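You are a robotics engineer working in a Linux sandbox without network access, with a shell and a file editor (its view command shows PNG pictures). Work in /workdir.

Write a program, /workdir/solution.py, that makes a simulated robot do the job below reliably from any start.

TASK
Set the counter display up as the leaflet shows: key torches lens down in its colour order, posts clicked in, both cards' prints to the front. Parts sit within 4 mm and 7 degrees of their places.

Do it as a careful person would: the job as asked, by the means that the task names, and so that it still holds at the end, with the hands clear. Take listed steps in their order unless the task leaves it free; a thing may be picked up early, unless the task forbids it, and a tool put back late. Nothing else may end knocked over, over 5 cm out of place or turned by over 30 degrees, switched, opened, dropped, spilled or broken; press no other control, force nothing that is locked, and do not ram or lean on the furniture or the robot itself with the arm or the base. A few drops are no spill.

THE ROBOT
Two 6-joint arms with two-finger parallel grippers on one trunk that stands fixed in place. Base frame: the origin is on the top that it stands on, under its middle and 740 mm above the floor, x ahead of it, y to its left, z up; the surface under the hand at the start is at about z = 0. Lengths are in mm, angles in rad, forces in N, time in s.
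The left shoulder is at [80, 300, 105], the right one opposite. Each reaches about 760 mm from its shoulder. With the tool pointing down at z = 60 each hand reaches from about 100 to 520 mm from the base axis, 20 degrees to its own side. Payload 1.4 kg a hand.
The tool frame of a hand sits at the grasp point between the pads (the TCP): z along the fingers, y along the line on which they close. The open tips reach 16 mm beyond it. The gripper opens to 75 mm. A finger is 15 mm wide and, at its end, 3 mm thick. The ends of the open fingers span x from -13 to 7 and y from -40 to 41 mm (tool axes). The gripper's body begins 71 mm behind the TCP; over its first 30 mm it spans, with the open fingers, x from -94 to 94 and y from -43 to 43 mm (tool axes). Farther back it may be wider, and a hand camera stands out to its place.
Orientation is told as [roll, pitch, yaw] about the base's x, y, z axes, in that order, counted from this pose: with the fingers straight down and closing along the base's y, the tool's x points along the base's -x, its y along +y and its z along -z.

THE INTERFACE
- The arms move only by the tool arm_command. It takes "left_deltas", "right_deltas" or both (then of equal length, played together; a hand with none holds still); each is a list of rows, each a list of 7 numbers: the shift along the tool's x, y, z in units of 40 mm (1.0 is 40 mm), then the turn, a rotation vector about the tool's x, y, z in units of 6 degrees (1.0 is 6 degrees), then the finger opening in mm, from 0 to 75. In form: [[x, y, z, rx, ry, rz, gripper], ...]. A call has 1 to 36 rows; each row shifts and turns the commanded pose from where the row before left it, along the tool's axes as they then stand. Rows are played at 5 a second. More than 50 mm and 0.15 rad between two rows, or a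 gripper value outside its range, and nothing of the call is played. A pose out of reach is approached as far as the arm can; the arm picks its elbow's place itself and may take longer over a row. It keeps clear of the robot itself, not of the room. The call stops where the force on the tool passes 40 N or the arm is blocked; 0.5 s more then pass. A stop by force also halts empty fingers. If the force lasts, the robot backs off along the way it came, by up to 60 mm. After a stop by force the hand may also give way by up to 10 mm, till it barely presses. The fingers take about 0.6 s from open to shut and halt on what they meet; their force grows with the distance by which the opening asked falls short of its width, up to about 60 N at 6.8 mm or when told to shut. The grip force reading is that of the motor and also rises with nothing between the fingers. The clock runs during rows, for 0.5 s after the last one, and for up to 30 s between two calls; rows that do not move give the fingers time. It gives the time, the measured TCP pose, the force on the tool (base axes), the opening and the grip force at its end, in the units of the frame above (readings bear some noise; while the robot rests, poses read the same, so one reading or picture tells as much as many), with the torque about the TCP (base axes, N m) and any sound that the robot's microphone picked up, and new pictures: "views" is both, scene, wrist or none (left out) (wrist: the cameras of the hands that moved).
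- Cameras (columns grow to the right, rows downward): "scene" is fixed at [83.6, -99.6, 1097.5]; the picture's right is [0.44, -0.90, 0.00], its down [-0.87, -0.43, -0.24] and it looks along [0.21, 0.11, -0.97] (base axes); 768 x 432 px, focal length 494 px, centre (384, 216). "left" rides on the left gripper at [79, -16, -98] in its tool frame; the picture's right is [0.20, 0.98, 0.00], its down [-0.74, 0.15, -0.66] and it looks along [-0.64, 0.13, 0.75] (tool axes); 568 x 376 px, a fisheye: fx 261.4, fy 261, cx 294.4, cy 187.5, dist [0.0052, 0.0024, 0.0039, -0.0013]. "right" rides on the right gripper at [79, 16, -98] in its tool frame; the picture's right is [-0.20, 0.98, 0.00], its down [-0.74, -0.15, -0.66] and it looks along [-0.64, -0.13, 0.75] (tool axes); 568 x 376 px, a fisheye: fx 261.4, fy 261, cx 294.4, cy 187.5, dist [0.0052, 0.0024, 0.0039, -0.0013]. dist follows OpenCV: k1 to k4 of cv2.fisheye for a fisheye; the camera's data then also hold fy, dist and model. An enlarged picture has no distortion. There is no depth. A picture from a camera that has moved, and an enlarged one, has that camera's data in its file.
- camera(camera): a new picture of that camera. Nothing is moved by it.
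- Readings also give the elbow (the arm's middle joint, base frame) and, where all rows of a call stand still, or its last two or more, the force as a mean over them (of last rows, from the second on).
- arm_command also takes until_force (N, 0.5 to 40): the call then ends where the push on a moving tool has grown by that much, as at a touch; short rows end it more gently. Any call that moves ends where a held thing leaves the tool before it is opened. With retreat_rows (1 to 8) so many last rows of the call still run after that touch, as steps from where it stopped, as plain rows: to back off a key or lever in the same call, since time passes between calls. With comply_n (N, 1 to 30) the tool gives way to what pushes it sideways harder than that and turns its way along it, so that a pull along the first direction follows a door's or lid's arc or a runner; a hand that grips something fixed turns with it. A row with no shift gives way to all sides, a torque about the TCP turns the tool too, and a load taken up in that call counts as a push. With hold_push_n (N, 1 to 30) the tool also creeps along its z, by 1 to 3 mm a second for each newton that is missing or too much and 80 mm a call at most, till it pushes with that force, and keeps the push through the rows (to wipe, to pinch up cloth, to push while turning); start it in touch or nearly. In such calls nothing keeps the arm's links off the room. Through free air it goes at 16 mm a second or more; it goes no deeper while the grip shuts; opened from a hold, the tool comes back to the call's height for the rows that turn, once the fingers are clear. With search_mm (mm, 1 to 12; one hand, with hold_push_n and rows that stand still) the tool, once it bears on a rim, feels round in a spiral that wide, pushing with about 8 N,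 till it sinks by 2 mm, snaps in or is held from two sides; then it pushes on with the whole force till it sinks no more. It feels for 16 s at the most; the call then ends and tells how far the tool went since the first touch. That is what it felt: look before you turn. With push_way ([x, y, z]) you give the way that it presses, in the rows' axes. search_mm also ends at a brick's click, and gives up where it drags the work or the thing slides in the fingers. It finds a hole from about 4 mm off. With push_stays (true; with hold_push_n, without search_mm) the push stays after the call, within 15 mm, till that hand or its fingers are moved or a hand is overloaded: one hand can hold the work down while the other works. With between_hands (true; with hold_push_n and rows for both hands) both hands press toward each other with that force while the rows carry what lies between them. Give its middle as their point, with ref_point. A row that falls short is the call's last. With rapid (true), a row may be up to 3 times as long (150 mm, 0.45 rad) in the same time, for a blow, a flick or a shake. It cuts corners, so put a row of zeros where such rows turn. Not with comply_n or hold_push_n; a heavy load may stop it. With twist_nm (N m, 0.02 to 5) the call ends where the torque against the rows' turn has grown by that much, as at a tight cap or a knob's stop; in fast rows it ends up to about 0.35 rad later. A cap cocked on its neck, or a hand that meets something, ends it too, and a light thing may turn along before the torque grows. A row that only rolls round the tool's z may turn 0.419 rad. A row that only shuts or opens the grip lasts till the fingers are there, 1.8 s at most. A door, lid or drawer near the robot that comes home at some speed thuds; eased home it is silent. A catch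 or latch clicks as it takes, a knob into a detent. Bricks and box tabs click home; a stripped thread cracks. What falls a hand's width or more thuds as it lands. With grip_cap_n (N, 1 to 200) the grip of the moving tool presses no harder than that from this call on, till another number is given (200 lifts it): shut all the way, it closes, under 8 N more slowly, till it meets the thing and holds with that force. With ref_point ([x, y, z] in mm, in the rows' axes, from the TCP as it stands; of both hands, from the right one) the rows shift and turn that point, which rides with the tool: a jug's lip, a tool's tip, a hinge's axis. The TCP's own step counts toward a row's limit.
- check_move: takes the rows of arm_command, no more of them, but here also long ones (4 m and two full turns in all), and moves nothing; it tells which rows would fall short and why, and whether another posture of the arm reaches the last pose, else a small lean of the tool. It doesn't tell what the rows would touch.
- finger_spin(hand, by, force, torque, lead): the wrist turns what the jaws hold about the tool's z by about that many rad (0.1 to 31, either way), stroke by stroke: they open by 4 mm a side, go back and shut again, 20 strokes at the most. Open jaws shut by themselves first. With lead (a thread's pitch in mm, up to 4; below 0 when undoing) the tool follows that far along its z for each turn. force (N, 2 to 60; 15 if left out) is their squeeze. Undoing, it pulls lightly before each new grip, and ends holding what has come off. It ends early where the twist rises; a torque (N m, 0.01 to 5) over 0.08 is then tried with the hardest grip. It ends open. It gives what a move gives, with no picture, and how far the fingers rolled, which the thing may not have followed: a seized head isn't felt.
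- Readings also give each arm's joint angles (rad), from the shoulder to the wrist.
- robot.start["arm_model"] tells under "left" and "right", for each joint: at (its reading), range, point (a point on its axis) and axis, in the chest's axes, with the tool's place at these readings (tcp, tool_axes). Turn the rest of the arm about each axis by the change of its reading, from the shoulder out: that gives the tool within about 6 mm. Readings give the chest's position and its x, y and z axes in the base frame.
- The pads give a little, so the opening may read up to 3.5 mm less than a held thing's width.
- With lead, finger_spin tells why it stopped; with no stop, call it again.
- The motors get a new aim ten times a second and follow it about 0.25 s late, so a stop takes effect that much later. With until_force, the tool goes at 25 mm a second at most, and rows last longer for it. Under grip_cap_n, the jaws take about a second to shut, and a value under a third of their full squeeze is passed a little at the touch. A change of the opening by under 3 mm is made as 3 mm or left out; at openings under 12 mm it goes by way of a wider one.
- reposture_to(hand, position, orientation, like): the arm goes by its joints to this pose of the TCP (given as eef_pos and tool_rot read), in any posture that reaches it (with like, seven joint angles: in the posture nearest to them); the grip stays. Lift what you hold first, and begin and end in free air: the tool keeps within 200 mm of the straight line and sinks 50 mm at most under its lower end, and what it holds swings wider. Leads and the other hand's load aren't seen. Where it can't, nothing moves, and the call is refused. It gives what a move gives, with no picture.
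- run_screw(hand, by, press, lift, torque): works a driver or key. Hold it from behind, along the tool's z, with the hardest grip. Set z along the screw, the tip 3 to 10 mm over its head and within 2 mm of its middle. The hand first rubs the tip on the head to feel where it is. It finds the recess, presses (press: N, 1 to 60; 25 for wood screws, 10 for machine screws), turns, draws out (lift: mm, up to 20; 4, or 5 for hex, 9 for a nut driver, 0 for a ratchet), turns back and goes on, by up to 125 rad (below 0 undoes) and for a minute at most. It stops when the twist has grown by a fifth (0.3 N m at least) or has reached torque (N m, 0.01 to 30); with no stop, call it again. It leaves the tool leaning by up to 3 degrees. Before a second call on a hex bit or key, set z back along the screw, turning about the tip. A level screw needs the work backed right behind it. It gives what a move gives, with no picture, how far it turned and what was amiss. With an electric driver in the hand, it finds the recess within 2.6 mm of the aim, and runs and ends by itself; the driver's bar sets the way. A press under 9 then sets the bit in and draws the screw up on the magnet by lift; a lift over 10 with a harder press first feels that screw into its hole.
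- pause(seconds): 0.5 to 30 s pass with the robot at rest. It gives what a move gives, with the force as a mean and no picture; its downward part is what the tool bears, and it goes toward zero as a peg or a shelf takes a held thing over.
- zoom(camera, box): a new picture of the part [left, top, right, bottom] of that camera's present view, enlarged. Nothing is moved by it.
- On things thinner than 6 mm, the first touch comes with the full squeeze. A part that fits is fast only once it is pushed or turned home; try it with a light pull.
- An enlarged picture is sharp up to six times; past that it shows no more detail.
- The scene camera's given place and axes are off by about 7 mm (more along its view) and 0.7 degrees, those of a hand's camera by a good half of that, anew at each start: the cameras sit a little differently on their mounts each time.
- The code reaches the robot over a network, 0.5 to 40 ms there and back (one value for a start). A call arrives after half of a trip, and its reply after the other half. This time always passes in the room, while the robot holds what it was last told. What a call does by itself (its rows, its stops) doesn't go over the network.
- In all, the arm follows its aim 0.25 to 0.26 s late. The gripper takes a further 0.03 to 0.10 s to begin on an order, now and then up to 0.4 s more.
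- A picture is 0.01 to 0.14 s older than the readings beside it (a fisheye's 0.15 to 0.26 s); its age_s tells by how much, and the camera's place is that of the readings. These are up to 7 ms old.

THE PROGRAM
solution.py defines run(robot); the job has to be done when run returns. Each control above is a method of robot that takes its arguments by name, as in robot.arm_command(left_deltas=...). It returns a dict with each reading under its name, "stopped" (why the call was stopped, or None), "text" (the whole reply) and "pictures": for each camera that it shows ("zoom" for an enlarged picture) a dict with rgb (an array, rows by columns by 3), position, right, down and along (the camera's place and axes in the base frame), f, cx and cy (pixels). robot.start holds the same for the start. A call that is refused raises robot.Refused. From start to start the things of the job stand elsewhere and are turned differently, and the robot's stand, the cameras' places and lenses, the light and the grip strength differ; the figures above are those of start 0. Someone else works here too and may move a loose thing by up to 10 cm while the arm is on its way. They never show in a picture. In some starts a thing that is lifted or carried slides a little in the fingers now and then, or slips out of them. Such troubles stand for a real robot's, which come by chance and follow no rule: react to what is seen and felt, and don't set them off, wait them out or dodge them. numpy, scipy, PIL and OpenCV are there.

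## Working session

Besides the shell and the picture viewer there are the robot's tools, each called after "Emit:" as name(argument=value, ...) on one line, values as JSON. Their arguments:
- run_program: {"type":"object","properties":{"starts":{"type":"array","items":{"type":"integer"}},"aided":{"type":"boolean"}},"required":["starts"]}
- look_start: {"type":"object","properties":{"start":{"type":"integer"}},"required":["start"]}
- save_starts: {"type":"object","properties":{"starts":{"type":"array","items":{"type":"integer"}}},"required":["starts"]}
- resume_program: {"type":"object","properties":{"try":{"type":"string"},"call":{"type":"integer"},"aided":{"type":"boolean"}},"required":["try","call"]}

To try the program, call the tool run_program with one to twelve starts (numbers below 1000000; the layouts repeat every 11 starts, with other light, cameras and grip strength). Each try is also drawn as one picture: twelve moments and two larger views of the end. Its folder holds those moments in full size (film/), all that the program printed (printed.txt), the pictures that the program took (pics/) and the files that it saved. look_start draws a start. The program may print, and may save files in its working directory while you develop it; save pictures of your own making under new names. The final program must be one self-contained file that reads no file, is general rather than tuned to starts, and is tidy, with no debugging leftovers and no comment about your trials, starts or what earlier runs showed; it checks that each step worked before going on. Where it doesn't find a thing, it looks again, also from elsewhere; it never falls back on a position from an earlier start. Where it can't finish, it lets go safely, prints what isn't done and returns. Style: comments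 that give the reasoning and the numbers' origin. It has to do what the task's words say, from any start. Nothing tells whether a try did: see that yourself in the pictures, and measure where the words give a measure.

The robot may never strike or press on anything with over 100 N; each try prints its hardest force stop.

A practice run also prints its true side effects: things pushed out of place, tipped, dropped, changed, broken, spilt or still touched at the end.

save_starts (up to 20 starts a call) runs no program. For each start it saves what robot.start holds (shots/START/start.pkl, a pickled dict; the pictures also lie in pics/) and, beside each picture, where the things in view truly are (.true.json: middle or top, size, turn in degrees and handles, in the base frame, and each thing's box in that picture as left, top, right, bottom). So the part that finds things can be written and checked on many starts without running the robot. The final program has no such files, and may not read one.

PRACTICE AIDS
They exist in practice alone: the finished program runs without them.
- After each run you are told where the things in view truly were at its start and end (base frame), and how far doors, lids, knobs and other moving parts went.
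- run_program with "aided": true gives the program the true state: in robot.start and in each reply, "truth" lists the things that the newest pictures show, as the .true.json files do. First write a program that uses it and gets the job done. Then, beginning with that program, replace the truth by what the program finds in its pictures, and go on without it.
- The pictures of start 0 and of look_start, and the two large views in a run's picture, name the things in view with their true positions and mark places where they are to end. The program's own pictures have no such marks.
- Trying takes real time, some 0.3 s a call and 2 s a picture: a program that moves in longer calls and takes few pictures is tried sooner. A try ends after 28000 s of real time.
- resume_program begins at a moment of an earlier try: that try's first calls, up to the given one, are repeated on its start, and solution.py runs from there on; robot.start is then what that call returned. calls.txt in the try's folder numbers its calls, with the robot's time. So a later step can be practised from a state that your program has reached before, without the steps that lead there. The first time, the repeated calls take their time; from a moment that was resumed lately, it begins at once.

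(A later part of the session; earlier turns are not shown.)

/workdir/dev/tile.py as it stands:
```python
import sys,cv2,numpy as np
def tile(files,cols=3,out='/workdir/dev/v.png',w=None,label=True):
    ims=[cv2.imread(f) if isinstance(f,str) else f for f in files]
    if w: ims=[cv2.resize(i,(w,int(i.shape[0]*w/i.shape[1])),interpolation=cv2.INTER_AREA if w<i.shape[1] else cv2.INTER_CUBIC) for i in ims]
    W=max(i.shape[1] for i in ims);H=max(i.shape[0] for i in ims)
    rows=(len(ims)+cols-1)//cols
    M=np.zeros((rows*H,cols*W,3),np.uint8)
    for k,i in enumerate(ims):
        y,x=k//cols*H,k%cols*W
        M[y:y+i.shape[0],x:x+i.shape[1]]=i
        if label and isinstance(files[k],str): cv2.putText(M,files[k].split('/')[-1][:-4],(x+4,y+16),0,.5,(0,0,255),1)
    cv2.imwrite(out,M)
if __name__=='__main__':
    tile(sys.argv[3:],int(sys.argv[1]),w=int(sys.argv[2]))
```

```bash
cd /workdir && cat src/d_parts.py
```

```text
# ----------------------------------------------------------------------------
# The parts. All sizes were measured by fitting these shapes to close pictures. Each has its origin in the
# middle of its underside, x to the right and y to the back as it stands in the display.
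# ----------------------------------------------------------------------------
COLOURS = {"table": (135, 155, 168), "navy": (70, 76, 100), "black": (62, 62, 60), "white": (215, 212, 200),
           "grey": (135, 135, 133), "red": (200, 55, 50), "yellow": (220, 178, 45), "green": (70, 170, 80),
           "purple": (150, 95, 190), "blue": (45, 75, 150), "print": (175, 172, 160)}
TORCH_COLOURS = ("red", "yellow", "green", "purple")
HALF_TURN = turn(z=np.pi)
BASE_TOP, RACK_TOP, POST_LENGTH, GROOVE_FOOT, CUP_DEPTH, CAP_DEPTH = 10.0, 6.0, 155.0, 85.0, 15.0, 8.0
CUPS = (-72, -24, 24, 72)
LEAFLET_LEAN = turn(x=-31.2 * DEG)
LEAFLET_DISCS = apply(LEAFLET_LEAN, [(x, 0, z) for z in (55.1, 31.3) for x in (66, 89.2, 112.4, 135.2)])


def plate(hx, hy, radius, top, y=0.0):
    arc = radius * np.array([(np.cos(a) - 1, np.sin(a) - 1) for a in np.linspace(0, np.pi / 2, 5)]) + [hx, hy]
    return [(sx * u, y + sy * v, z) for u, v in arc for sx, sy, z in box((1, -1), (1, -1), (0, top))]


def wall(thickness, foot, top, lead):
    """The section of a wall round a seat, from the inside out, with its chamfered lead-in."""
    return [(0, foot), (thickness, foot), (thickness, top), (lead, top), (0, top - 1.15 * lead)]


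def collar(x, y, hx, hy, section):
    """Four walls round a seat with the inner half sizes hx and hy."""
    outer = section[1][0]
    return ([[(x + e * (hx + outer), y + s * (hy + u), z) for u, z in section for e in (1, -1)] for s in (1, -1)]
            + [[(x + s * (hx + u), y + e * hy, z) for u, z in section for e in (1, -1)] for s in (1, -1)])


def cup(x, foot, sides=20):
    # The polygon is a little wider than the circle, so that it has the same mean radius.
    angles, wider = np.linspace(0, 2 * np.pi, sides + 1), 1 + (np.pi / sides) ** 2 / 3
    return [[(x + wider * (13.63 + u) * np.cos(a), wider * (13.63 + u) * np.sin(a), z)
             for u, z in wall(3.37, foot, foot + CUP_DEPTH, 1.6) for a in pair] for pair in zip(angles, angles[1:])]


def oval(hx, front, back, z, power=2.0, sides=20):
    """A level section; a power over 2 makes it squarer than an ellipse."""
    angles = np.arange(sides) * 2 * np.pi / sides
    c, s = np.cos(angles), np.sin(angles)
    r = (np.abs(c) ** power + np.abs(s) ** power) ** (-1 / power)
    return np.c_[hx * r * c, (back + front) / 2 + (back - front) / 2 * r * s, np.full(sides, z)]


def painted(solids, colour):
    return [Piece(corners, colour) for corners in solids]


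def outline_of(blocks, colour):
    """A rough shape from blocks."""
    return Shape([Piece(apply(T, np.array(plate(hx, hy, r, 2 * hz)) - [0, 0, hz]), colour) for T, (hx, hy, hz, r) in blocks])


def pinches(at, closing, approach, width, depth, leans, cost=0.0, room=8.0):
    """Grasps (tool pose, width, opening, cost) that take a spot depth mm behind the fingertips.

    A positive lean tilts the hand toward its camera. The finger is a wedge whose middle runs 20 degrees off
    the tool's z, so a lean near that centres it on the spot and gives the camera its best view."""
    pad = shift(*(-FINGER_BACK * depth - (1, 0, TIP)))
    return [(from_axes(sign * np.array(closing), approach, np.array(at, float)) @ turn(y=-lean * DEG) @ pad,
             width, min(width + 2 * room, 75), cost + ((lean - 15) / (35 if lean > 15 else 25)) ** 2)
            for sign in (1, -1) for lean in leans]


def level(angle):
    return np.array([np.cos(angle * DEG), np.sin(angle * DEG), 0])


def lying(shape, *turns):
    """The poses in which a shape rests on the table after these turns."""
    return [moved(T, -Z * apply(T, shape.corners)[:, 2].min()) for T in turns]


class Kind:
    """One sort of part: how it looks, what room it takes, how it rests and how it may be taken."""

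    def __init__(self, name, shape, blocks, rests=(np.eye(4),), grasps=(), squeeze=25, twins=(np.eye(4),), signs=None,
                 flats=None, makeshifts=(), slants=(), fronts=()):
        self.name, self.shape, self.blocks, self.rests = name, shape, blocks, list(rests)
        # If flats is given, it is steady enough to be set in only with the pads closing along that axis.
        self.grasps, self.squeeze, self.twins, self.flats = list(grasps), squeeze, twins, flats
        # Further grasps, which serve only to get it out of an awkward place.
        self.makeshifts = list(makeshifts)
        # Further poses in which it may end after a fall, leaning on something or standing on an edge.
        self.slants = lying(shape, *slants)
        # If its outline is the same upside down, the sides from which one can tell.
        self.fronts = fronts
        # It is sought by the colours in signs and by a rough shape. It most likely rests in the first way.
        self.oddness = [0.0] + [0.2 if T[2, 2] ** 2 > 0.9 else 0.1 for T in rests[1:]]
        self.yaws = (0, 360)
        colour = shape.pieces[0].colour
        self.signs = signs or (("white", "grey") if colour in ("white", "grey") else (colour,))
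        self.sketch = shape if len(shape.pieces) < 12 else outline_of(blocks, colour)
        # Points along the blocks' edges, for the room that it needs while it is carried.
        points = []
        for T, size in blocks:
            for k in range(3):
                spans = [(-h, h) for h in size[:3]]
                spans[k] = np.linspace(-size[k], size[k], 2 + int(size[k] / 15))
                points.append(apply(T, box(*spans)))
        self.points = np.unique(np.vstack(points).round(3), axis=0)


LEANS = (-45, -30, -15, 0, 12, 24, 36, 48, 60)
ON_SIDES = (turn(x=np.pi / 2), turn(x=-np.pi / 2))
BOTH_WAYS = (np.eye(4), HALF_TURN)


def base_kind():
    solids = [plate(116, 72, 6, BASE_TOP)] + collar(0, -63.2, 40.6, 2, wall(3.7, BASE_TOP, 19.6, 1.5))
    blocks = [block((-116, 116), (-72, 72), (0, BASE_TOP), 6), block((-44.3, 44.3), (-68.9, -57.5), (0, 19.6))]
    for y in (20.9, -29.1):
        solids += collar(0, y, 96.65, 20.63, wall(3.2, BASE_TOP, 14.7, 1.2))
    for x in (-100, 100):
        solids += collar(x, 59.05, 9.2, 7.2, wall(3.6, BASE_TOP, 30, 1.5))
        blocks += [block((x - 12.8, x + 12.8), (48.2, 69.9), (0, 30)), block((0.966 * x, x), (-53, 44.7), (0, 14.7))]
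    blocks += [block((-100, 100), ys, (0, 14.7)) for ys in ((-53, -49.7), (-8.5, 0.3), (41.5, 44.7))]
    # It is too wide for the hand; the two ribs between its pockets run over its centre of mass.
    grasps = pinches((0, -4.1, 13.4), Y, -Z, 8.8, 1.5, (0, 8, 16), room=9)
    return Kind("base", Shape(painted(solids, "navy")), blocks, grasps=grasps, squeeze=60)


def step_kind(name, height):
    deck = height - CUP_DEPTH
    shape = Shape(painted([box((-96, 96), (-20, 20), (0, deck))] + [p for x in CUPS for p in cup(x, deck)], "white"))
    blocks = [block((-96, 96), (-20, 20), (0, deck))] + [block((x - 17, x + 17), (-17, 17), (deck, height), 17) for x in CUPS]
    grasps = pinches((0, 0, max(deck - 10, 5)), Y, -Z, 40, 8 if deck > 15 else 1.5, LEANS, room=6)
    for x, angle in itertools.product(CUPS[1:3], range(0, 180, 30)):
        grasps += pinches((x, 0, height - 5), level(angle), -Z, 34, 6, LEANS, 0.5 + deck / 30, room=4.5)
    grasps += pinches((0, 0, deck / 2), Y, Z, 40, 8, LEANS, 2, room=6)  # for a step that lies upside down
    # At the end of its reach the hand leans far outward, for which only the rim of a cup leaves room.
    makeshifts = [grasp for x, angle in itertools.product(CUPS, range(0, 180, 30))
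                  for grasp in pinches((x, 0, height - 3), level(angle), -Z, 34, 3, (-45, -30, -15, 24, 36, 48), 3 + abs(x) / 30, room=4)]
    # On its side it is taken across a cup, or from a cup's rim to the underside.
    for x, side in itertools.product(CUPS, (Y, -Y)):
        makeshifts += pinches((x, 0, height - 5), X, -side, 34, 4, LEANS, 2 + abs(x) / 15, room=4)
        makeshifts += pinches((x, 0, height / 2) + 14 * side, Z, -side, height, 8, LEANS, 2 + abs(x) / 15, room=6)
    return Kind(name, shape, blocks, lying(shape, np.eye(4), *ON_SIDES, turn(x=np.pi)), grasps, 35, BOTH_WAYS, makeshifts=makeshifts)


def torch_kind(colour):
    """Its z runs from the lens to the tail, and its white crank lies toward -y."""
    head = [oval(r, -r, r, z) for r, z in ((12.9, 0), (12.65, 7), (12.3, 14), (10.35, 22))]
    body = [oval(*s, 2.2) for s in ((9.6, -10, 10.5, 22), (9.7, -13.8, 14.6, 26), (10.6, -15.2, 17, 31), (11.6, -15.6, 17.9, 38),
                                    (11.4, -15.8, 17.7, 45), (10.45, -15.1, 16.5, 51), (8.85, -12, 14.1, 56),
                                    (6.7, -8.1, 10.7, 59.5), (3.3, -1.8, 5.8, 62.4))]
    rim = oval(6.6, -19.2, 18.3, 0, 3.4)[:, :2]
    crank = [(k * x - 0.4 - 0.02 * z, y, 40.5 + m * z) for x, z in rim
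             for k, y, m in ((1, -13.4, 1), (0.86, -17.2 + 1.6 * max(0, z / 18.5) ** 2 - 0.02 * z, 0.9))]
    lens = [Piece(np.vstack([oval(r, -r, r, z) for z in (front, 1)]), name) for r, front, name in ((10.4, -0.04, "grey"), (8.95, -0.08, "white"))]
    shape = Shape(painted([np.vstack(head), np.vstack(body)], colour) + [Piece(crank, "white")] + lens, True)
    blocks = [block((-12.8, 12.8), (-12.8, 12.8), (0, 23), 12.8), block((-11.5, 11.5), (-15, 18), (25, 56), 10.5),
              block((-7, 7), (-10, 13), (56, 62.5), 6), block((-5, 5), (-18, -12), (22, 50), 3), block((-4, 4), (-16.4, -12), (50, 59), 2)]
    # It lies on its head's rim and its body, rolled 15 degrees toward the crank.
    rests = [shift(z=12.8) @ turn(y=93 * DEG) @ turn(z=roll * DEG) for roll in (165, 15)] + [np.eye(4)]
    # The flats of the body are for setting it in; the head is for picking it up. Neither touches the crank or
    # the switch beside the neck.
    grasps = [(T, w, o, cost + 3 * (T[1, 0] > 0)) for T, w, o, cost in pinches((0, 0, 42), X, -Z, 23, 10, (0, 15, 25, 35, 50))]
    for angle in (-30, -15, 0, 15, 30, 150, 165, 180, 195, 210):
        grasps += pinches((0, 0, 8), level(angle + 90), -level(angle), 25.3, 7.5, LEANS)
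    # Close to an arm's foot the camera may bar these; then it is drawn out by its round belly or by its two ends.
    makeshifts = []
    for angle in (-15, 0, 15, 165, 180, 195):
        makeshifts += pinches((0, 1, 31.2), Z, -level(angle), 62.4, 3, LEANS, 4)
        for skew, width, cost in ((0, 35, 2.5), (-0.6, 38, 5), (0.6, 38, 5)):
            makeshifts += pinches((0, 0, 42), unit(level(angle + 90) + skew * Z), -level(angle), width, 4, LEANS, cost)
    return Kind(colour + " torch", shape, blocks, rests, grasps, 20, flats=X, makeshifts=makeshifts)


def post_kind():
    top = POST_LENGTH
    lips = [[(x * hx, s * y, z) for x in (1, -1) for hx, y, z in (
        (9, 2.1, GROOVE_FOOT), (9, 7, GROOVE_FOOT), (9, 7, top - 3), (9, 2.1, top - 3), (8, 6, top), (8, 3.65, top))] for s in (1, -1)]
    web = [(x * hx, s * 2.1, z) for x in (1, -1) for s in (1, -1) for hx, z in ((3.1, GROOVE_FOOT), (3.1, top - 3.2), (1.55, top))]
    shape = Shape(painted([box((-9, 9), (-7, 7), (0, GROOVE_FOOT)), web] + lips, "white"))
    grasps, makeshifts = [], []
    for closing, across, width in ((X, Y, 18), (Y, X, 14)):
        # From a lean of 36 degrees on, the post's foot is out of the camera's view.
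        for leans, cost in ((LEANS[:6], 0), (LEANS[6:] + (75,), 1.5)):
            grasps += pinches((0, 0, top - 16), closing, -Z, width, 10, leans, cost)
        for side in (across, -across):
            grasps += pinches((0, 0, 85), closing, side, width, 3.5, LEANS, 2)
            # A fallen post may lie close to other things, which leave only its upper edges or one end free.
            for z, depth in itertools.product((12, 35, 60, 85, 105, 125, 145), (2, -3)):
                makeshifts += pinches((0, 0, z), closing, side, width, depth, (-36, -15, 0, 15, 36), 3 + abs(z - 75) / 15 - depth / 3)
    return Kind("post", shape, [block((-9, 9), (-7, 7), (0, top))],
                lying(shape, np.eye(4), ON_SIDES[0], turn(y=np.pi / 2)), grasps, 40, BOTH_WAYS, fronts=(X, -X),
                makeshifts=makeshifts, slants=[spin(axis, angle * DEG) for axis in (0, 1) for angle in (-65, -35, 35, 65)])


def card_kind(name, hx, height, prints):
    """A card with the patches of its print, (colour, corners), on the side toward -y."""
    face = [(s * x, z) for s in (1, -1) for x, z in ((hx - 2.5, 0), (hx, 4), (hx, height))]
    pieces = [Piece([(x, y, z) for x, z in face for y in (-1.5, 1.5)], "white")]
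    pieces += [Piece([(x, y, z) for x, z in corners for y in (-1.52 - 0.01 * k, -1.4)], colour)
               for k, (colour, corners) in enumerate(prints)]
    shape = Shape(pieces)
    depth = height / 10
    grasps = pinches((0, 0, height - depth), Y, -Z, 3, depth, range(-60, 61, 10), room=7)
    for x in (-0.45 * hx, 0.45 * hx):  # off the middle it is less steady, but two hands can hold it at once
        grasps += pinches((x, 0, height - depth), Y, -Z, 3, depth, range(-60, 61, 15), 4, room=7)
    # A fallen card is taken by its faces wherever it stands free, or else gently by its long edges.
    makeshifts = [grasp for side in (X, -X) for grasp in pinches(height / 2 * Z - (hx - 5) * side, Y, side, 3, 5, LEANS, 4, room=7)]
    for x in hx * np.linspace(-0.8, 0.8, 5):
        for z, side in ((4, Z), (height - 4, -Z)):
            makeshifts += pinches((x, 0, z), Y, side, 3, 4, range(-60, 61, 20), 4 + abs(x) / 15, room=7)
        # The second of these ends over the card; from there the fingers go down as far as they can.
        for side, (depth, cost) in itertools.product((Y, -Y), ((4, 6), (-5, 10))):
            makeshifts += pinches((x, 0, height / 2), Z, side, height, depth, (-30, -15, 0, 15, 30), cost + abs(x) / 15, room=6)
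    return Kind(name, shape, [block((-hx, hx), (-1.5, 1.5), (0, height))], lying(shape, *ON_SIDES), grasps, 20,
                signs=["white", "grey"] + [colour for colour, _ in prints], flats=Y, makeshifts=makeshifts, fronts=(-Y,),
                slants=[turn(x=angle * DEG) for angle in range(0, 360, 30) if angle % 180 != 90])


def cap_kind():
    shape = Shape([Piece([(a * x, b * y, z) for a in (1, -1) for b in (1, -1)
                          for x, y, z in ((12, 10, 0), (12, 10, 13), (8, 6, 16))], "navy")])
    grasps = []
    for closing, across, width in ((X, Y, 24), (Y, X, 20)):
        grasps += pinches((0, 0, 8), closing, -Z, width, 4, range(-45, 226, 15))
        for side in (4, -4):  # for a cap that lies close to something
            grasps += pinches(8 * Z + side * across, closing, -Z, width, 4, (-36, -24, -12, 12), 3)
    # At the end of its reach the hand may be able to lean only about a diagonal.
    corners = [grasp for x in (12, -12) for grasp in pinches((0, 0, 8), unit(np.array([x, 10, 0])), -Z, 30, 4, LEANS, 5)]
    rests = lying(shape, np.eye(4), ON_SIDES[0], turn(y=np.pi / 2), turn(x=np.pi))
    return Kind("cap", shape, [block((-12, 12), (-10, 10), (0, 16))], rests, grasps, 20, BOTH_WAYS, makeshifts=corners)


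def rack_kind():
    """The holder in which the posts and cards stand at first; its origin is under the price card."""
    solids, blocks = [plate(124, 44, 3, RACK_TOP, 26)], [block((-124, 124), (-18, 70), (0, RACK_TOP))]
    grasps = []
    for x, y, hx, hy, top in ((-100, 0, 9.8, 7.8, 26), (100, 0, 9.8, 7.8, 26), (0, 0, 40.8, 2.1, 16), (0, 52, 97.2, 2.1, 20)):
        solids += collar(x, y, hx, hy, wall(3.2, RACK_TOP, top, 1.2))
        blocks.append(block((x - hx - 3.2, x + hx + 3.2), (y - hy - 3.2, y + hy + 3.2), (0, top)))
        if x:
            grasps += pinches((x, 0, 18), X, -Z, 26, 6, LEANS) + pinches((x, 0, 18), Y, -Z, 22, 6, LEANS)
    return Kind("rack", Shape(painted(solids, "grey")), blocks, grasps=grasps, squeeze=60, signs=("white", "grey", "blue", "yellow"))


def patch(xs, zs):
    return list(itertools.product(xs, zs))


def leaflet_kind():
    """A leaning board. Its panel "FROM ABOVE" is a dark frame round two pale strips, with a disc for each torch."""
    def sheet(xs, zs, layer, colour):
        return Piece(apply(LEAFLET_LEAN, box(xs, (-0.05 * layer, 1), zs)), colour)

    panel = [sheet((45.4, 155.7), (10.3, 78.8), 1, "navy")] + [sheet((55, 146), zs, 2, "print") for zs in ((22.5, 40), (46.5, 64))]
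    kind = Kind("leaflet", Shape([sheet((-211.5, 211.5), (0, 300), 0, "white")] + panel),
                placed(LEAFLET_LEAN, [block((-214, 214), (-2, 150), (0, 303))]), signs=("navy", "black") + TORCH_COLOURS)
    kind.sketch = Shape([sheet((33, 168), (2, 86), 0, "white")] + panel)
    kind.yaws = (-130, -49)  # it faces the robot
    return kind


BASE, RACK, POST, CAP, LEAFLET = base_kind(), rack_kind(), post_kind(), cap_kind(), leaflet_kind()
LOW_STEP, TALL_STEP = step_kind("low step", 23), step_kind("tall step", 47)
TORCHES = {colour: torch_kind(colour) for colour in TORCH_COLOURS}
HEADER = card_kind("header card", 96.5, 60, [("blue", patch((-96, 96), (4.5, 59.5))), ("white", oval(13.6, 16.4, 43.6, 0)[:, :2] - (76.9, 0)),
                                             ("white", patch((-70, -57), (21.5, 38.5))),
                                             ("yellow", patch([-57], (23.2, 36.8)) + patch([96], (4.5, 59.5)))])
PRICE = card_kind("price card", 40, 34, [("red", patch((-39.4, 39.4), (4.5, 33.3))), ("white", np.array(plate(23.9, 9.5, 6.5, 0, 21.8))[:, :2])])
FINGER_SHAPES = [Shape(painted([finger_points(pair, 100) * [1, side, 1] for pair in zip(FINGER[:, 0], FINGER[1:, 0])], "black"))
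                 for side in (1, -1)]
WRIST_SHAPE = outline_of([block(*PALM), block((-77, -11), (-33, 33), (-166, -100), 33)], "black")
CAMERA_SHAPES = {side: Shape(painted([box((68, 108), (y - 18, y + 18), (-132, -92)),
                                      np.vstack([box([75], (y - 9, y + 9), (-128, -108)), box([-15], (-9, 9), (-135, -110))])], "black"))
                 for side, y in (("left", -16), ("right", 16))}
# The pole between the arms leans back to a joint and carries a head; triangulated from the scene pictures.
POLE_SHAPE = Shape(painted([box((-45, 45), (-45, 45), (0, 95)), box((-165, -60), (-70, 70), (635, 715))] + [
    np.vstack([box((x - 24, x + 24), (-24, 24), [z]) for x, z in ends]) for ends in (((0, 95), (-155, 546)), ((-155, 546), (-150, 680)))], "navy"))
LINK_SHAPES = {k: Shape([Piece(np.vstack([box(*[(v - 0.9 * r, v + 0.9 * r) for v in ball]) for *ball, r in balls]), "black")])
               for k, balls in LINK_BALLS.items()}
```

```bash
cd /workdir && sed -n 505,582p runs/047_start2011/log.txt | cut -c1-200; ls runs/047_start2011/snap | tail -50 | tr '\n' ' '
```

```text
[169 c388 940s] SAY the price card has left the right hand; trying again
[169 c389 941s] > look_over
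[170 c391 945s]   fit right rack+ match 0.39 surprise 2 n 601 moved 2.2/0.3
[170 c391 947s]   fit right rack+ match 0.40 surprise 1 n 607 moved 2.5/0.2
[170 c391 949s]   fit right rack+ match 0.39 surprise 4 n 779 moved 2.7/0.9
[170 c391 949s]   UNSEEN rack
[170 c391 950s]   fit right rack match 0.61 surprise 1 n 321 moved 2.3/0.3
[170 c391 951s]   fit right rack match 0.59 surprise 0 n 329 moved 2.7/0.6
[170 c391 952s]   fit right rack match 0.56 surprise 1 n 310 moved 2.5/0.7
[171 c392 954s]   fit right price card match 0.19 surprise 0 n 354 moved 1.2/0.1
[171 c392 954s]   fit right price card match 0.17 surprise 1 n 354 moved 2.4/0.4
[171 c392 955s]   fit right price card match 0.19 surprise 0 n 358 moved 2.3/3.1
[171 c392 955s]   UNSEEN price card
[172 c394 960s]   fit left rack+ match 0.43 surprise 5 n 692 moved 0.4/0.2
[172 c394 962s]   fit left rack+ match 0.41 surprise 1 n 750 moved 1.0/0.5
[172 c394 964s]   fit left rack+ match 0.33 surprise 1 n 680 moved 7.2/2.1
[172 c394 964s]   UNSEEN rack
[172 c394 965s]   fit left rack match 0.67 surprise 0 n 347 moved 0.4/0.2
[172 c394 966s]   fit left rack match 0.65 surprise 0 n 360 moved 0.4/0.5
[172 c394 967s]   fit left rack match 0.46 surprise 1 n 236 moved 10.9/0.8
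[173 c395 969s]   fit left price card match 0.16 surprise 3 n 295 moved 3.0/0.0
[173 c395 970s]   fit left price card match 0.17 surprise 1 n 280 moved 3.1/0.1
[173 c395 971s]   fit left price card match 0.17 surprise 0 n 266 moved 5.5/0.6
[173 c395 971s]   UNSEEN price card
[174 c397 976s]   fit left rack+ match 0.46 surprise 3 n 384 moved 2.7/0.4
[174 c397 978s]   fit left rack+ match 0.51 surprise 1 n 489 moved 2.2/0.3
[174 c397 981s]   fit left rack+ match 0.65 surprise 10 n 453 moved 14.0/0.7
[175 c398 982s]   fit left price card match 0.66 surprise 7 n 176 moved 4.1/5.0
[175 c398 982s]   fit left price card match 0.73 surprise 5 n 341 moved 5.9/5.9
[175 c398 983s]   fit left price card match 0.48 surprise 0 n 178 moved 1.9/2.1
[175 c398 983s] > lose price card
[177 c402 1014s]   rec scene price card [440. -44.   2.] True match 0.81 colour 0.99 (422 -38 5 | 76 -10 74)
[179 c404 1019s] > look_over
[180 c406 1022s]   fit right price card match 0.84 surprise 2 n 227 moved 5.4/1.2
[180 c406 1023s]   fit right price card match 0.82 surprise 0 n 191 moved 5.2/1.3
[180 c406 1035s] PLAN price card left take cost 21.1 at (420 -38 9 | 77 -10 73) (32 12 17 | -90 0 -180)
[180 c406 1035s] > take left price card
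[180 c406 1035s] > grip left price card
[181 c409 1041s]   fit left price card match 0.89 surprise 24 n 427 moved 10.9/1.0
[181 c409 1042s]   fit left price card match 0.89 surprise 6 n 428 moved 11.0/0.8
[181 c410 1042s]     glide left (440 -15 61 | -168 9 -107) miss [-1.3 -0.2 -1.1] 0.2 F [0.3, -0.4, 0.1] open 45.8
[182 c411 1044s]   fit left price card match 0.89 surprise 2 n 427 moved 1.6/0.2
[182 c412 1044s]     glide left (440 -14 36 | -168 9 -107) miss [0.  0.1 2.4] 0.1 F [-0.2, 0.3, 1.4] open 45.8
[182 c413 1045s]     glide left (440 -14 36 | -168 9 -107) miss [-0.2 -0.1  0.5] 0.1 F [1.4, -1.0, 1.2] open 45.8
[182 c414 1045s]     glide left (441 -14 35 | -168 9 -107) miss [-0.6  0.3 -0.7] 0.1 F [0.5, -0.9, 0.3] open 45.8
[182 c416 1048s]     glide left (440 -14 64 | -168 9 -107) miss [-0.5  0.8 -5.3] 0.6 F [-0.1, -0.1, 0.1] open 33.3
[183 c417 1050s]   fit left price card match 0.80 surprise 0 n 285 moved 0.6/0.7
[183 c417 1051s]   fit left price card match 0.81 surprise 0 n 286 moved 0.6/0.8
[183 c417 1051s] STATE 417
[183 c417 1051s] PLAN price card left hand over cost 8.8 at (417 -37 41 | 78 -9 73) 
[183 c417 1051s] > hand_over left
[184 c419 1057s]   fit left price card match 0.91 surprise 0 n 287 moved 0.2/0.1
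[184 c419 1057s] > grip right price card
[185 c421 1062s]   fit right price card match 0.95 surprise 4 n 336 moved 5.8/0.5
[185 c422 1063s]     glide right (243 53 213 | -138 -9 -18) miss [0.1 1.  0.7] 0.4 F [0.5, 3.1, 2.6] open 16.9
[186 c423 1064s]   fit right price card match 0.97 surprise 2 n 273 moved 1.3/0.4
[186 c424 1065s]     glide right (247 62 189 | -138 -9 -18) miss [ 0.4 -0.2  0.1] 0.3 F [-0.6, 1.4, 2.6] open 16.9
[186 c425 1066s] > let_go left
[186 c426 1067s]     glide left (283 84 173 | -132 -6 176) miss [-0.9 -0.7  0.3] 0.3 F [4.1, -0.3, 2.3] open 33.3
[186 c428 1070s]     glide left (289 120 206 | -132 -6 176) miss [ 0.3 -0.3  0.3] 0.8 F [-2.2, -1.0, -1.8] open 42.4
[187 c429 1071s]   fit right price card match 0.71 surprise 4 n 250 moved 2.5/0.7
[187 c429 1071s]   fit right price card match 0.72 surprise 1 n 247 moved 2.5/0.5
[187 c429 1072s]   fit right price card match 0.71 surprise 0 n 236 moved 1.8/4.6
[187 c429 1072s] STATE 429
[187 c429 1072s] PLAN price card right set in cost 2.6 at (249 90 155 | 41 7 -4) 
[187 c429 1072s] > set_in right
[188 c431 1080s]   fit right base+++++ match 0.82 surprise 6 n 2053 moved 3.3/0.4
[188 c431 1085s]   fit right base+++++ match 0.85 surprise 2 n 2059 moved 3.1/0.3
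[189 c432 1088s]   fit right price card match 0.81 surprise 1 n 234 moved 0.6/0.2
[189 c432 1089s]   fit right price card match 0.81 surprise 2 n 331 moved 1.7/1.2
[189 c432 1121s] > second_eye right
[189 c433 1167s] > lower right
[189 c434 1168s]     glide right (176 -43 68 | -180 -21 -96) miss [0.  0.4 0.5] 0.3 F [0.1, 0.3, 0.1] open 2.3
[190 c435 1169s]   fit left base match 0.56 surprise 0 n 381 moved 1.9/0.3
[190 c435 1170s]   fit left base match 0.47 surprise 1 n 384 moved 4.6/0.4
[190 c435 1170s]   fit left base match 0.58 surprise 0 n 381 moved 2.0/0.6
[190 c435 1170s]   UNSEEN base
[190 c435 1170s]   fit left price card match 0.77 surprise 2 n 242 moved 4.2/0.3
154.pkl 155.pkl 156.pkl 157.pkl 158.pkl 159.pkl 160.pkl 161.pkl 162.pkl 163.pkl 164.pkl 165.pkl 166.pkl 167.pkl 168.pkl 169.pkl 170.pkl 171.pkl 172.pkl 173.pkl 174.pkl 175.pkl 176.pkl 177.pkl 178.pkl 179.pkl 180.pkl 181.pkl 182.pkl 183.pkl 184.pkl 185.pkl 186.pkl 187.pkl 188.pkl 189.pkl 190.pkl 191.pkl 192.pkl 193.pkl 194.pkl 195.pkl 196.pkl 197.pkl 198.pkl 199.pkl 200.pkl 201.pkl 202.pkl 203.pkl 
```

```bash
cd /workdir && cat src/e_fit.py
```

```text
# ----------------------------------------------------------------------------
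# Fitting shapes to the edges in pictures
# ----------------------------------------------------------------------------
NAMES = list(COLOURS)
LOG_COLOURS = np.log(np.array(list(COLOURS.values())) + 12.0)
# The share of a thing's edges that has to be met in a picture. Where it truly is, 0.8 or more are as a rule;
# where it is not, under 0.5, and under 0.3 of a smooth thing's.
GOOD_MATCH = 0.6


class Fixture:
    """A shape that is fast on a frame, or in the room."""

    def __init__(self, shape, local, parent=None):
        self.shape, self.local, self.parent = shape, local, parent

    @property
    def pose(self):
        return self.local if self.parent is None else self.parent.pose @ self.local

    def twists(self):
        return self.parent.twists()


class Eye:
    """A pinhole camera: its frame (z along the view), its focal length and centre in pixels."""

    def __init__(self, camera, f, centre):
        self.camera, self.f, self.centre = camera, f, centre

    def pixels(self, points):
        c = apply(inv(self.camera.pose), points)
        return c[..., :2] / np.maximum(c[..., 2:], 1.0) * self.f + self.centre

    def rays(self, pixels):
        xy = (np.asarray(pixels, float) - self.centre) / self.f
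        return np.concatenate([xy, np.ones_like(xy[..., :1])], -1) @ self.camera.pose[:3, :3].T

    def on_level(self, pixels, z):
        eye, rays = self.camera.pose[:3, 3], self.rays(pixels)
        return eye + rays * (z - eye[2]) / np.minimum(rays[..., 2:], -1e-6)

    def cast(self, pixels, things):
        """What the model shows at these pixels: depth, thing (-1 for the table), normal and colour."""
        C, rays = self.camera.pose, self.rays(pixels)
        depth = np.minimum(-C[2, 3] / np.minimum(rays[:, 2], -1e-6), 1e4) + 3
        owner, colour, normal = np.full(len(rays), -1), np.zeros(len(rays), int), np.tile(Z, (len(rays), 1))
        for i, thing in enumerate(things):
            T, shape = thing.pose, thing.shape
            seen = apply(inv(C) @ T, shape.corners)
            # A camera does not see its own housing.
            if seen[:, 2].max() < 1 or norm(seen, axis=1).min() < 30:
                continue
            uv = seen[:, :2] / np.maximum(seen[:, 2:], 0.01) * self.f + self.centre
            near = np.flatnonzero(((pixels >= uv.min(0)) & (pixels <= uv.max(0))).all(1))
            if not len(near):
                continue
            low, high = np.minimum.reduceat(uv, shape.first), np.maximum.reduceat(uv, shape.first)
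            u, v = pixels[near].T
            within = (u >= low[:, :1]) & (u <= high[:, :1]) & (v >= low[:, 1:]) & (v <= high[:, 1:])
            eye, local = apply(inv(T), C[:3, 3]), rays[near] @ T[:3, :3]
            for p in np.flatnonzero(within.any(1)):
                piece, k = shape.pieces[p], np.flatnonzero(within[p])
                slope = local[k] @ piece.planes[:, :3].T + 1e-12
                t = -(piece.planes[:, :3] @ eye + piece.planes[:, 3]) / slope
                enters = np.where(slope < 0, t, -np.inf)
                first, k = enters.max(1), near[k]
                hit = (first < np.where(slope > 0, t, np.inf).min(1)) & (first > 0) & (first < depth[k])
                k = k[hit]
                depth[k], owner[k], colour[k] = first[hit], i, NAMES.index(piece.colour)
                normal[k] = piece.planes[enters[hit].argmax(1), :3] @ T[:3, :3].T
        return depth, owner, normal, colour


class View(Eye):
    """An enlarged picture, which has no distortion, and all that may show in it."""

    def __init__(self, picture, camera, scene, tint=0.0):
        # The centre is told from the picture's corner, pixels are counted from their middle.
        super().__init__(camera, picture["f"], np.array([picture["cx"], picture["cy"]]) - 0.5)
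        self.rgb, self.scene, self.tint, self.anchored = picture["rgb"], scene, tint, False
        self.size = np.array(self.rgb.shape[1::-1])
        # In logarithms an edge on the dark base counts as much as one on a white step.
        self.log = np.log(cv2.GaussianBlur(self.rgb.astype(np.float32), (0, 0), 0.7) + 12)

    def holds(self, pixels, margin=0):
        return ((pixels >= margin) & (pixels <= self.size - 1 - margin)).all(-1)

    def sample(self, pixels):
        p = pixels.astype(np.float32)
        return cv2.remap(self.log, p[..., 0], p[..., 1], cv2.INTER_LINEAR, borderMode=cv2.BORDER_REPLICATE)


class Marks:
    """Points on the edges of a thing that a view should show, with the contrast expected across each."""

    def __init__(self, view, thing, outline=False, count=300):
        self.view, self.thing = view, thing
        shape, T = thing.shape, thing.pose
        facing = shape.faces[..., :3] @ apply(inv(T), view.camera.pose[:3, 3]) + shape.faces[..., 3] > 0
        sharp = (shape.faces[:, 0, :3] * shape.faces[:, 1, :3]).sum(1) < np.cos(24 * DEG)
        edges = shape.edges[(facing[:, 0] != facing[:, 1]) | (facing[:, 0] & sharp)]
        ends = view.pixels(apply(T, shape.corners))[edges]
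        length = np.minimum(norm(ends[:, 1] - ends[:, 0], axis=1), 2000)
        along = np.cumsum(length)
        at = np.arange(1.0, length.sum(), max(2.0, length.sum() / (20 * count)))
        k = np.searchsorted(along, at)
        edges, t = edges[k], ((along[k] - at) / length[k])[:, None]
        across = unit(ends[k, 1] - ends[k, 0])[:, ::-1] * [1, -1]
        points = shape.corners[edges[:, 0]] * t + shape.corners[edges[:, 1]] * (1 - t)
        depth = apply(inv(view.camera.pose) @ T, points)[:, 2]
        uv = view.pixels(apply(T, points))
        k = np.flatnonzero(view.holds(uv, 4) & (depth > 20))
        k = k[::max(1, len(k) // (3 * count))]
        # An edge shows where the two rays beside it meet different surfaces and nothing lies before it.
        scene = [thing] + [other for other in view.scene if other is not thing]
        beside = np.vstack([uv[k] - 0.4 * across[k], uv[k] + 0.4 * across[k]])
        (d0, d1), (o0, o1), (n0, n1), (c0, c1) = (np.split(a, 2) for a in view.cast(beside, scene))
        limit = depth[k] * (1 - 3 / view.f) - 0.4
        shows = ((d0 > limit) & ((d1 > limit) & (o0 == 0) | (o1 == 0))) | ((d1 > limit) & (o0 == 0))
        crease = ((n0 * n1).sum(1) < np.cos(24 * DEG)) & (not (outline or shape.smooth))
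        # A face that is seen at under 7 degrees shows a gloss, not its colours.
        rays = unit(view.rays(uv[k]))
        g0, g1 = (np.abs((n * rays).sum(1)) < 0.12 for n in (n0, n1))
        keep = np.flatnonzero(shows & ((c0 != c1) | crease) & ~(g0 & g1))
        keep = keep[::max(1, round(len(keep) / count))]
        # Light comes from above: an upright face is about two thirds as bright as a level one.
        contrast, k = (LOG_COLOURS[c1] - LOG_COLOURS[c0] + 0.4 * (n1[:, 2:] - n0[:, 2:]))[keep], k[keep]
        # Shadows upset the brightness, so it is left aside where the hue changes enough.
        brightness = contrast.mean(1, keepdims=True)
        hue = contrast - brightness
        self.contrast = hue + brightness / (1 + (norm(hue, axis=1, keepdims=True) / 0.35) ** 4)
        # A weak contrast, like that of white and the table, may turn round in the hand's shadow.
        self.signed = (norm(hue, axis=1) > 0.3) | (norm(self.contrast, axis=1) > 0.6)
        # So may any edge of a crease or a gloss, and the outline of a smooth thing, which mirrors what lies behind it.
        self.faint = ((c0 == c1) | g0 | g1)[keep, None] | (shape.smooth and not outline)
        self.points, self.across, self.scale = points[k], across[k], depth[k] / view.f
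        self.target, self.weight = uv[k], np.zeros(len(k))
        # Points that alone fix some motion, like the few on a post's end, have more say than those on a long edge.
        size = norm(np.ptp(shape.box, axis=0)) / 2
        J = self.misses()[1] * self.scale[:, None] @ twist_map(T @ shift(*shape.centre)) / np.repeat([1, size], 3)
        leverage = (J @ inv(J.T @ J + np.eye(6)) * J).sum(1)
        self.say = 0.4 + 0.6 * len(k) * leverage / (leverage.sum() + 1e-9)

    def __len__(self):
        return len(self.points)

    def search(self, reach):
        """Finds the picture's edge for each point, within reach (mm) across the model's edge."""
        view = self.view
        uv = view.pixels(apply(self.thing.pose, self.points))
        reach = np.clip(reach / self.scale, 2.0, 90)[:, None]
        steps = np.arange(-np.ceil(reach.max()) - 2, np.ceil(reach.max()) + 2.1, 0.5)
        line = uv[:, None] + steps[:, None] * self.across[:, None]
        side = self.across[:, None, ::-1] * [1, -1]
        profile = sum(view.sample(line + s * side) for s in (-1.5, 0, 1.5)) / 3
        rise, steps = profile[:, 4:] - profile[:, :-4], steps[2:-2]
        expected = norm(self.contrast, axis=1, keepdims=True)
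        strength = np.where(self.signed[:, None], (rise * unit(self.contrast)[:, None]).sum(2), norm(rise, axis=2))
        strength = np.maximum(strength, 0.5 * self.faint * norm(rise, axis=2))
        # Contrast beyond what is expected earns nothing, so a foreign edge nearby does not win by it.
        score = np.minimum(strength, 0.5 * np.maximum(expected, 0.4)) * np.exp(-(steps / reach) ** 2)
        peak = (strength >= np.roll(strength, 1, 1)) & (strength > np.roll(strength, -1, 1))
        score *= peak & (np.abs(steps) <= reach) & view.holds(line[:, 2:-2], 1)
        best, i = np.clip(score.argmax(1), 1, len(steps) - 2), np.arange(len(uv))
        a, b, c = strength[i, best - 1], strength[i, best], strength[i, best + 1]
        offset = steps[best] + np.clip(0.25 * (c - a) / np.maximum(2 * b - a - c, 1e-6), -0.3, 0.3)
        self.target = uv + offset[:, None] * self.across
        grain = np.minimum(3 / np.exp(profile[i, best + 2].mean(1)), 0.04)
        self.weight = (score[i, best] > 0) * np.clip((b - grain - 0.08 * (expected * ~self.faint)[:, 0]) / (2 * grain), 0, 1)

    def projection(self):
        """The points' pixels, and how those move with a twist of the thing (points x 2 x 6)."""
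        C, points = self.view.camera.pose, apply(self.thing.pose, self.points)
        c = apply(inv(C), points)
        xy = c[:, :2] / c[:, 2:]
        g = (C[:3, :2].T - xy[:, :, None] * C[:3, 2]) * self.view.f / c[:, 2:, None]
        return xy * self.view.f + self.view.centre, np.concatenate([g, np.cross(points[:, None], g)], 2)

    def misses(self):
        uv, J = self.projection()
        return ((uv - self.target) * self.across).sum(1), (J * self.across[:, :, None]).sum(1)

    def equations(self, width):
        """The normal equations for the twist; points more than width (mm) off their edge count little."""
        miss, J = self.misses()
        w = self.weight / (1 + (miss / (0.4 + width / self.scale)) ** 2) ** 2
        # A point is good to half a pixel and 0.25 mm, but neighbours err alike: all count as 25 at the most.
        w *= np.minimum(1, 25 * self.say / len(self)) / (0.25 + (0.25 / self.scale) ** 2)
        return J.T @ (J * w[:, None]), J.T @ (w * miss)

    def agreement(self):
        """For each point: does it lie on an edge of the picture?"""
        return (self.weight > 0.3) & (np.abs(self.misses()[0]) < 0.8 + (0.7 if self.thing.shape.smooth else 0.4) / self.scale)


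class Fit:
    """The belief's errors that bring some things onto a view's edges. The belief takes them only on accept."""

    def __init__(self, view, things, covariance):
        self.view, self.things, self.P = view, things, covariance
        self.belief = view.camera.belief
        self.start = self.x = self.belief.x.copy()
        self.marks, self.match, self.surprise = [], 0.0, 0.0

    def mark(self, outline, count):
        self.marks = [m for m in (Marks(self.view, thing, outline, count) for thing in self.things) if len(m) > 5]
        # A part in its seat, beside others of its colour, may show little but its creases.
        if outline and sum(map(len, self.marks)) < 30:
            return self.mark(False, count)
        if self.marks:
            self.A = np.vstack([m.thing.twists() - self.view.camera.twists() for m in self.marks])
        return bool(self.marks)

    def gathered(self, name):
        return np.concatenate([getattr(m, name) for m in self.marks])

    def update(self, P):
        """The Kalman step from the start, under the covariance P: new errors, new covariance's loss, gain."""
        PA = P @ self.A.T
        S = self.A @ PA
        K = inv(np.eye(len(S)) + self.H @ S)
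        return self.start + PA @ (K @ self.pull), (PA, K), self.pull @ S @ K @ self.pull

    def refine(self, x, reaches, count=300):
        """Wide searches use only edges between colours, which cannot be mistaken for a rib beside them."""
        self.belief.x, self.match = x.copy(), 0.0
        for reach in reaches:
            if not self.mark(reach > 1.6, count):
                break
            for widths in ((0.6, 0.3), (0.3, 0.2)):
                for m in self.marks:
                    m.search(reach)
                for width in widths:
                    H, g = zip(*[m.equations(width * reach) for m in self.marks])
                    self.H = block_diag(*H)
                    self.pull = self.H @ self.A @ (self.belief.x - self.start) - np.concatenate(g)
                    self.belief.x, (_, K), _ = self.update(self.P)
        else:
            hits = np.concatenate([m.agreement() for m in self.marks])
            across, say = self.gathered("across"), self.gathered("say")
            # A long part that has slid along itself still meets its long edges, so the worst direction counts.
            missed = np.linalg.eigvals(inv(across.T @ across + 5 * np.eye(2)) @ across[~hits].T @ across[~hits]).real.max()
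            self.match = min(say @ hits / (len(hits) + 6), 1.1 - missed)
            self.surprise = (K @ self.pull) @ self.A @ (self.belief.x - self.start)
        self.x, self.belief.x = self.belief.x, self.start.copy()
        return self.worth

    @property
    def worth(self):
        return self.match - 0.004 * self.surprise

    def seek(self, tries=4):
        """Tries a grid over what the covariance allows, and refines the best few of its points."""
        if not self.mark(True, 120):
            return self
        uv, J = zip(*[m.projection() for m in self.marks])
        uv, scale = np.vstack(uv), self.gathered("scale")
        root = np.linalg.cholesky(self.P + np.diag(1e-6 * np.diag(self.P) + 1e-14))
        J = np.concatenate([j @ a for j, a in zip(J, np.split(self.A @ root, len(J)))])
        # Only a few mixtures of the errors move the picture much; the grid runs along those.
        _, size, modes = np.linalg.svd((J * scale[:, None, None]).reshape(-1, len(root)), full_matrices=False)
        size, modes = np.maximum(size[:6] / np.sqrt(len(uv)), 1e-6), modes[:6]
        pitch = max(1.5, 1.5 * np.median(scale))
        while np.prod(2 * np.floor(2.6 * size / pitch) + 1) > 20000:
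            pitch *= 1.1
        grid = np.array(list(itertools.product(*[np.arange(-(2.6 * s // pitch), 2.6 * s // pitch + 1) * pitch / s for s in size])))
        grid, J = grid[norm(grid, axis=1) < 3], J @ modes.T
        less = max(1.0, 0.4 * pitch / np.median(scale))
        small = cv2.resize(self.view.log, None, fx=1 / less, fy=1 / less, interpolation=cv2.INTER_AREA)
        slope = np.concatenate(np.gradient(cv2.GaussianBlur(small, (0, 0), 1.5), axis=(1, 0)), 2) * 1.5 * np.sqrt(2 * np.pi)
        slope = np.pad(slope, ((1, 1), (1, 1), (0, 0)))
        contrast, across, say, signed = map(self.gathered, ("contrast", "across", "say", "signed"))
        want = contrast / np.maximum(0.6 * (contrast ** 2).sum(1, keepdims=True), 0.05)
        want = (across[:, :, None] * want[:, None]).reshape(-1, 6).astype(np.float32)
        score = -0.004 * (grid ** 2).sum(1)
        for part in np.array_split(np.arange(len(grid)), 1 + len(grid) // 1000):
            at = ((uv + np.tensordot(grid[part], J, (1, 2)) + 0.5) / less + 1).astype(int)
            seen = slope[at[..., 1].clip(0, len(slope) - 1), at[..., 0].clip(0, slope.shape[1] - 1)]
            met = np.einsum("gpc,pc->gp", seen, want)
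            score[part] += np.where(signed, met, np.abs(met)).clip(-0.3, 1) @ say / len(say)
        reaches = [r for r in (2 * pitch, pitch) if r > 2.5] + [2.5, 1.5, 0.8]
        best = (self.refine(self.start, reaches, 150), self.x)
        for _ in range(tries):
            if best[0] > 0.88 or not np.isfinite(score.max()):
                break
            step = grid[score.argmax()]
            score[norm((grid - step) * size, axis=1) < 2.1 * pitch] = -np.inf
            worth = self.refine(self.start + root @ (step @ modes), reaches, 150)
            if worth > best[0]:
                best = (worth, self.x)
        self.refine(best[1], (1.2, 0.7))
        return self

    def accept(self, trust=1.0):
        """Keeps the result. Things are taken to have stayed put unless the picture speaks against it."""
        belief, self.H, self.pull = self.belief, trust * self.H, trust * self.pull
        stayed = self.update(self.P)[2] - self.update(belief.P)[2] < 16
        P = belief.P if stayed else self.P
        belief.x, (PA, K), _ = self.update(P)
        P = P - PA @ K @ self.H @ PA.T
        belief.P = (P + P.T) / 2
        return stayed
```

```bash
cd /workdir && cat tmp/sv.py; python3 tmp/sv.py 047_start2011 177 178 179 180 181 183 184 185 187 189 190 203
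```

```text
import sys,pickle,cv2,numpy as np
sys.path.insert(0,'/workdir/dev')
from tile import tile
run=sys.argv[1];ims=[]
for k in sys.argv[2:]:
    d=pickle.load(open('/workdir/runs/%s/snap/%03d.pkl'%(run,int(k)),'rb'))
    im=cv2.imdecode(d['png'],1)[:,:,::-1].copy();cv2.putText(im,k+d['cam'],(5,40),0,1.2,(0,0,255),2);ims.append(im)
tile(ims,3,w=520)
```

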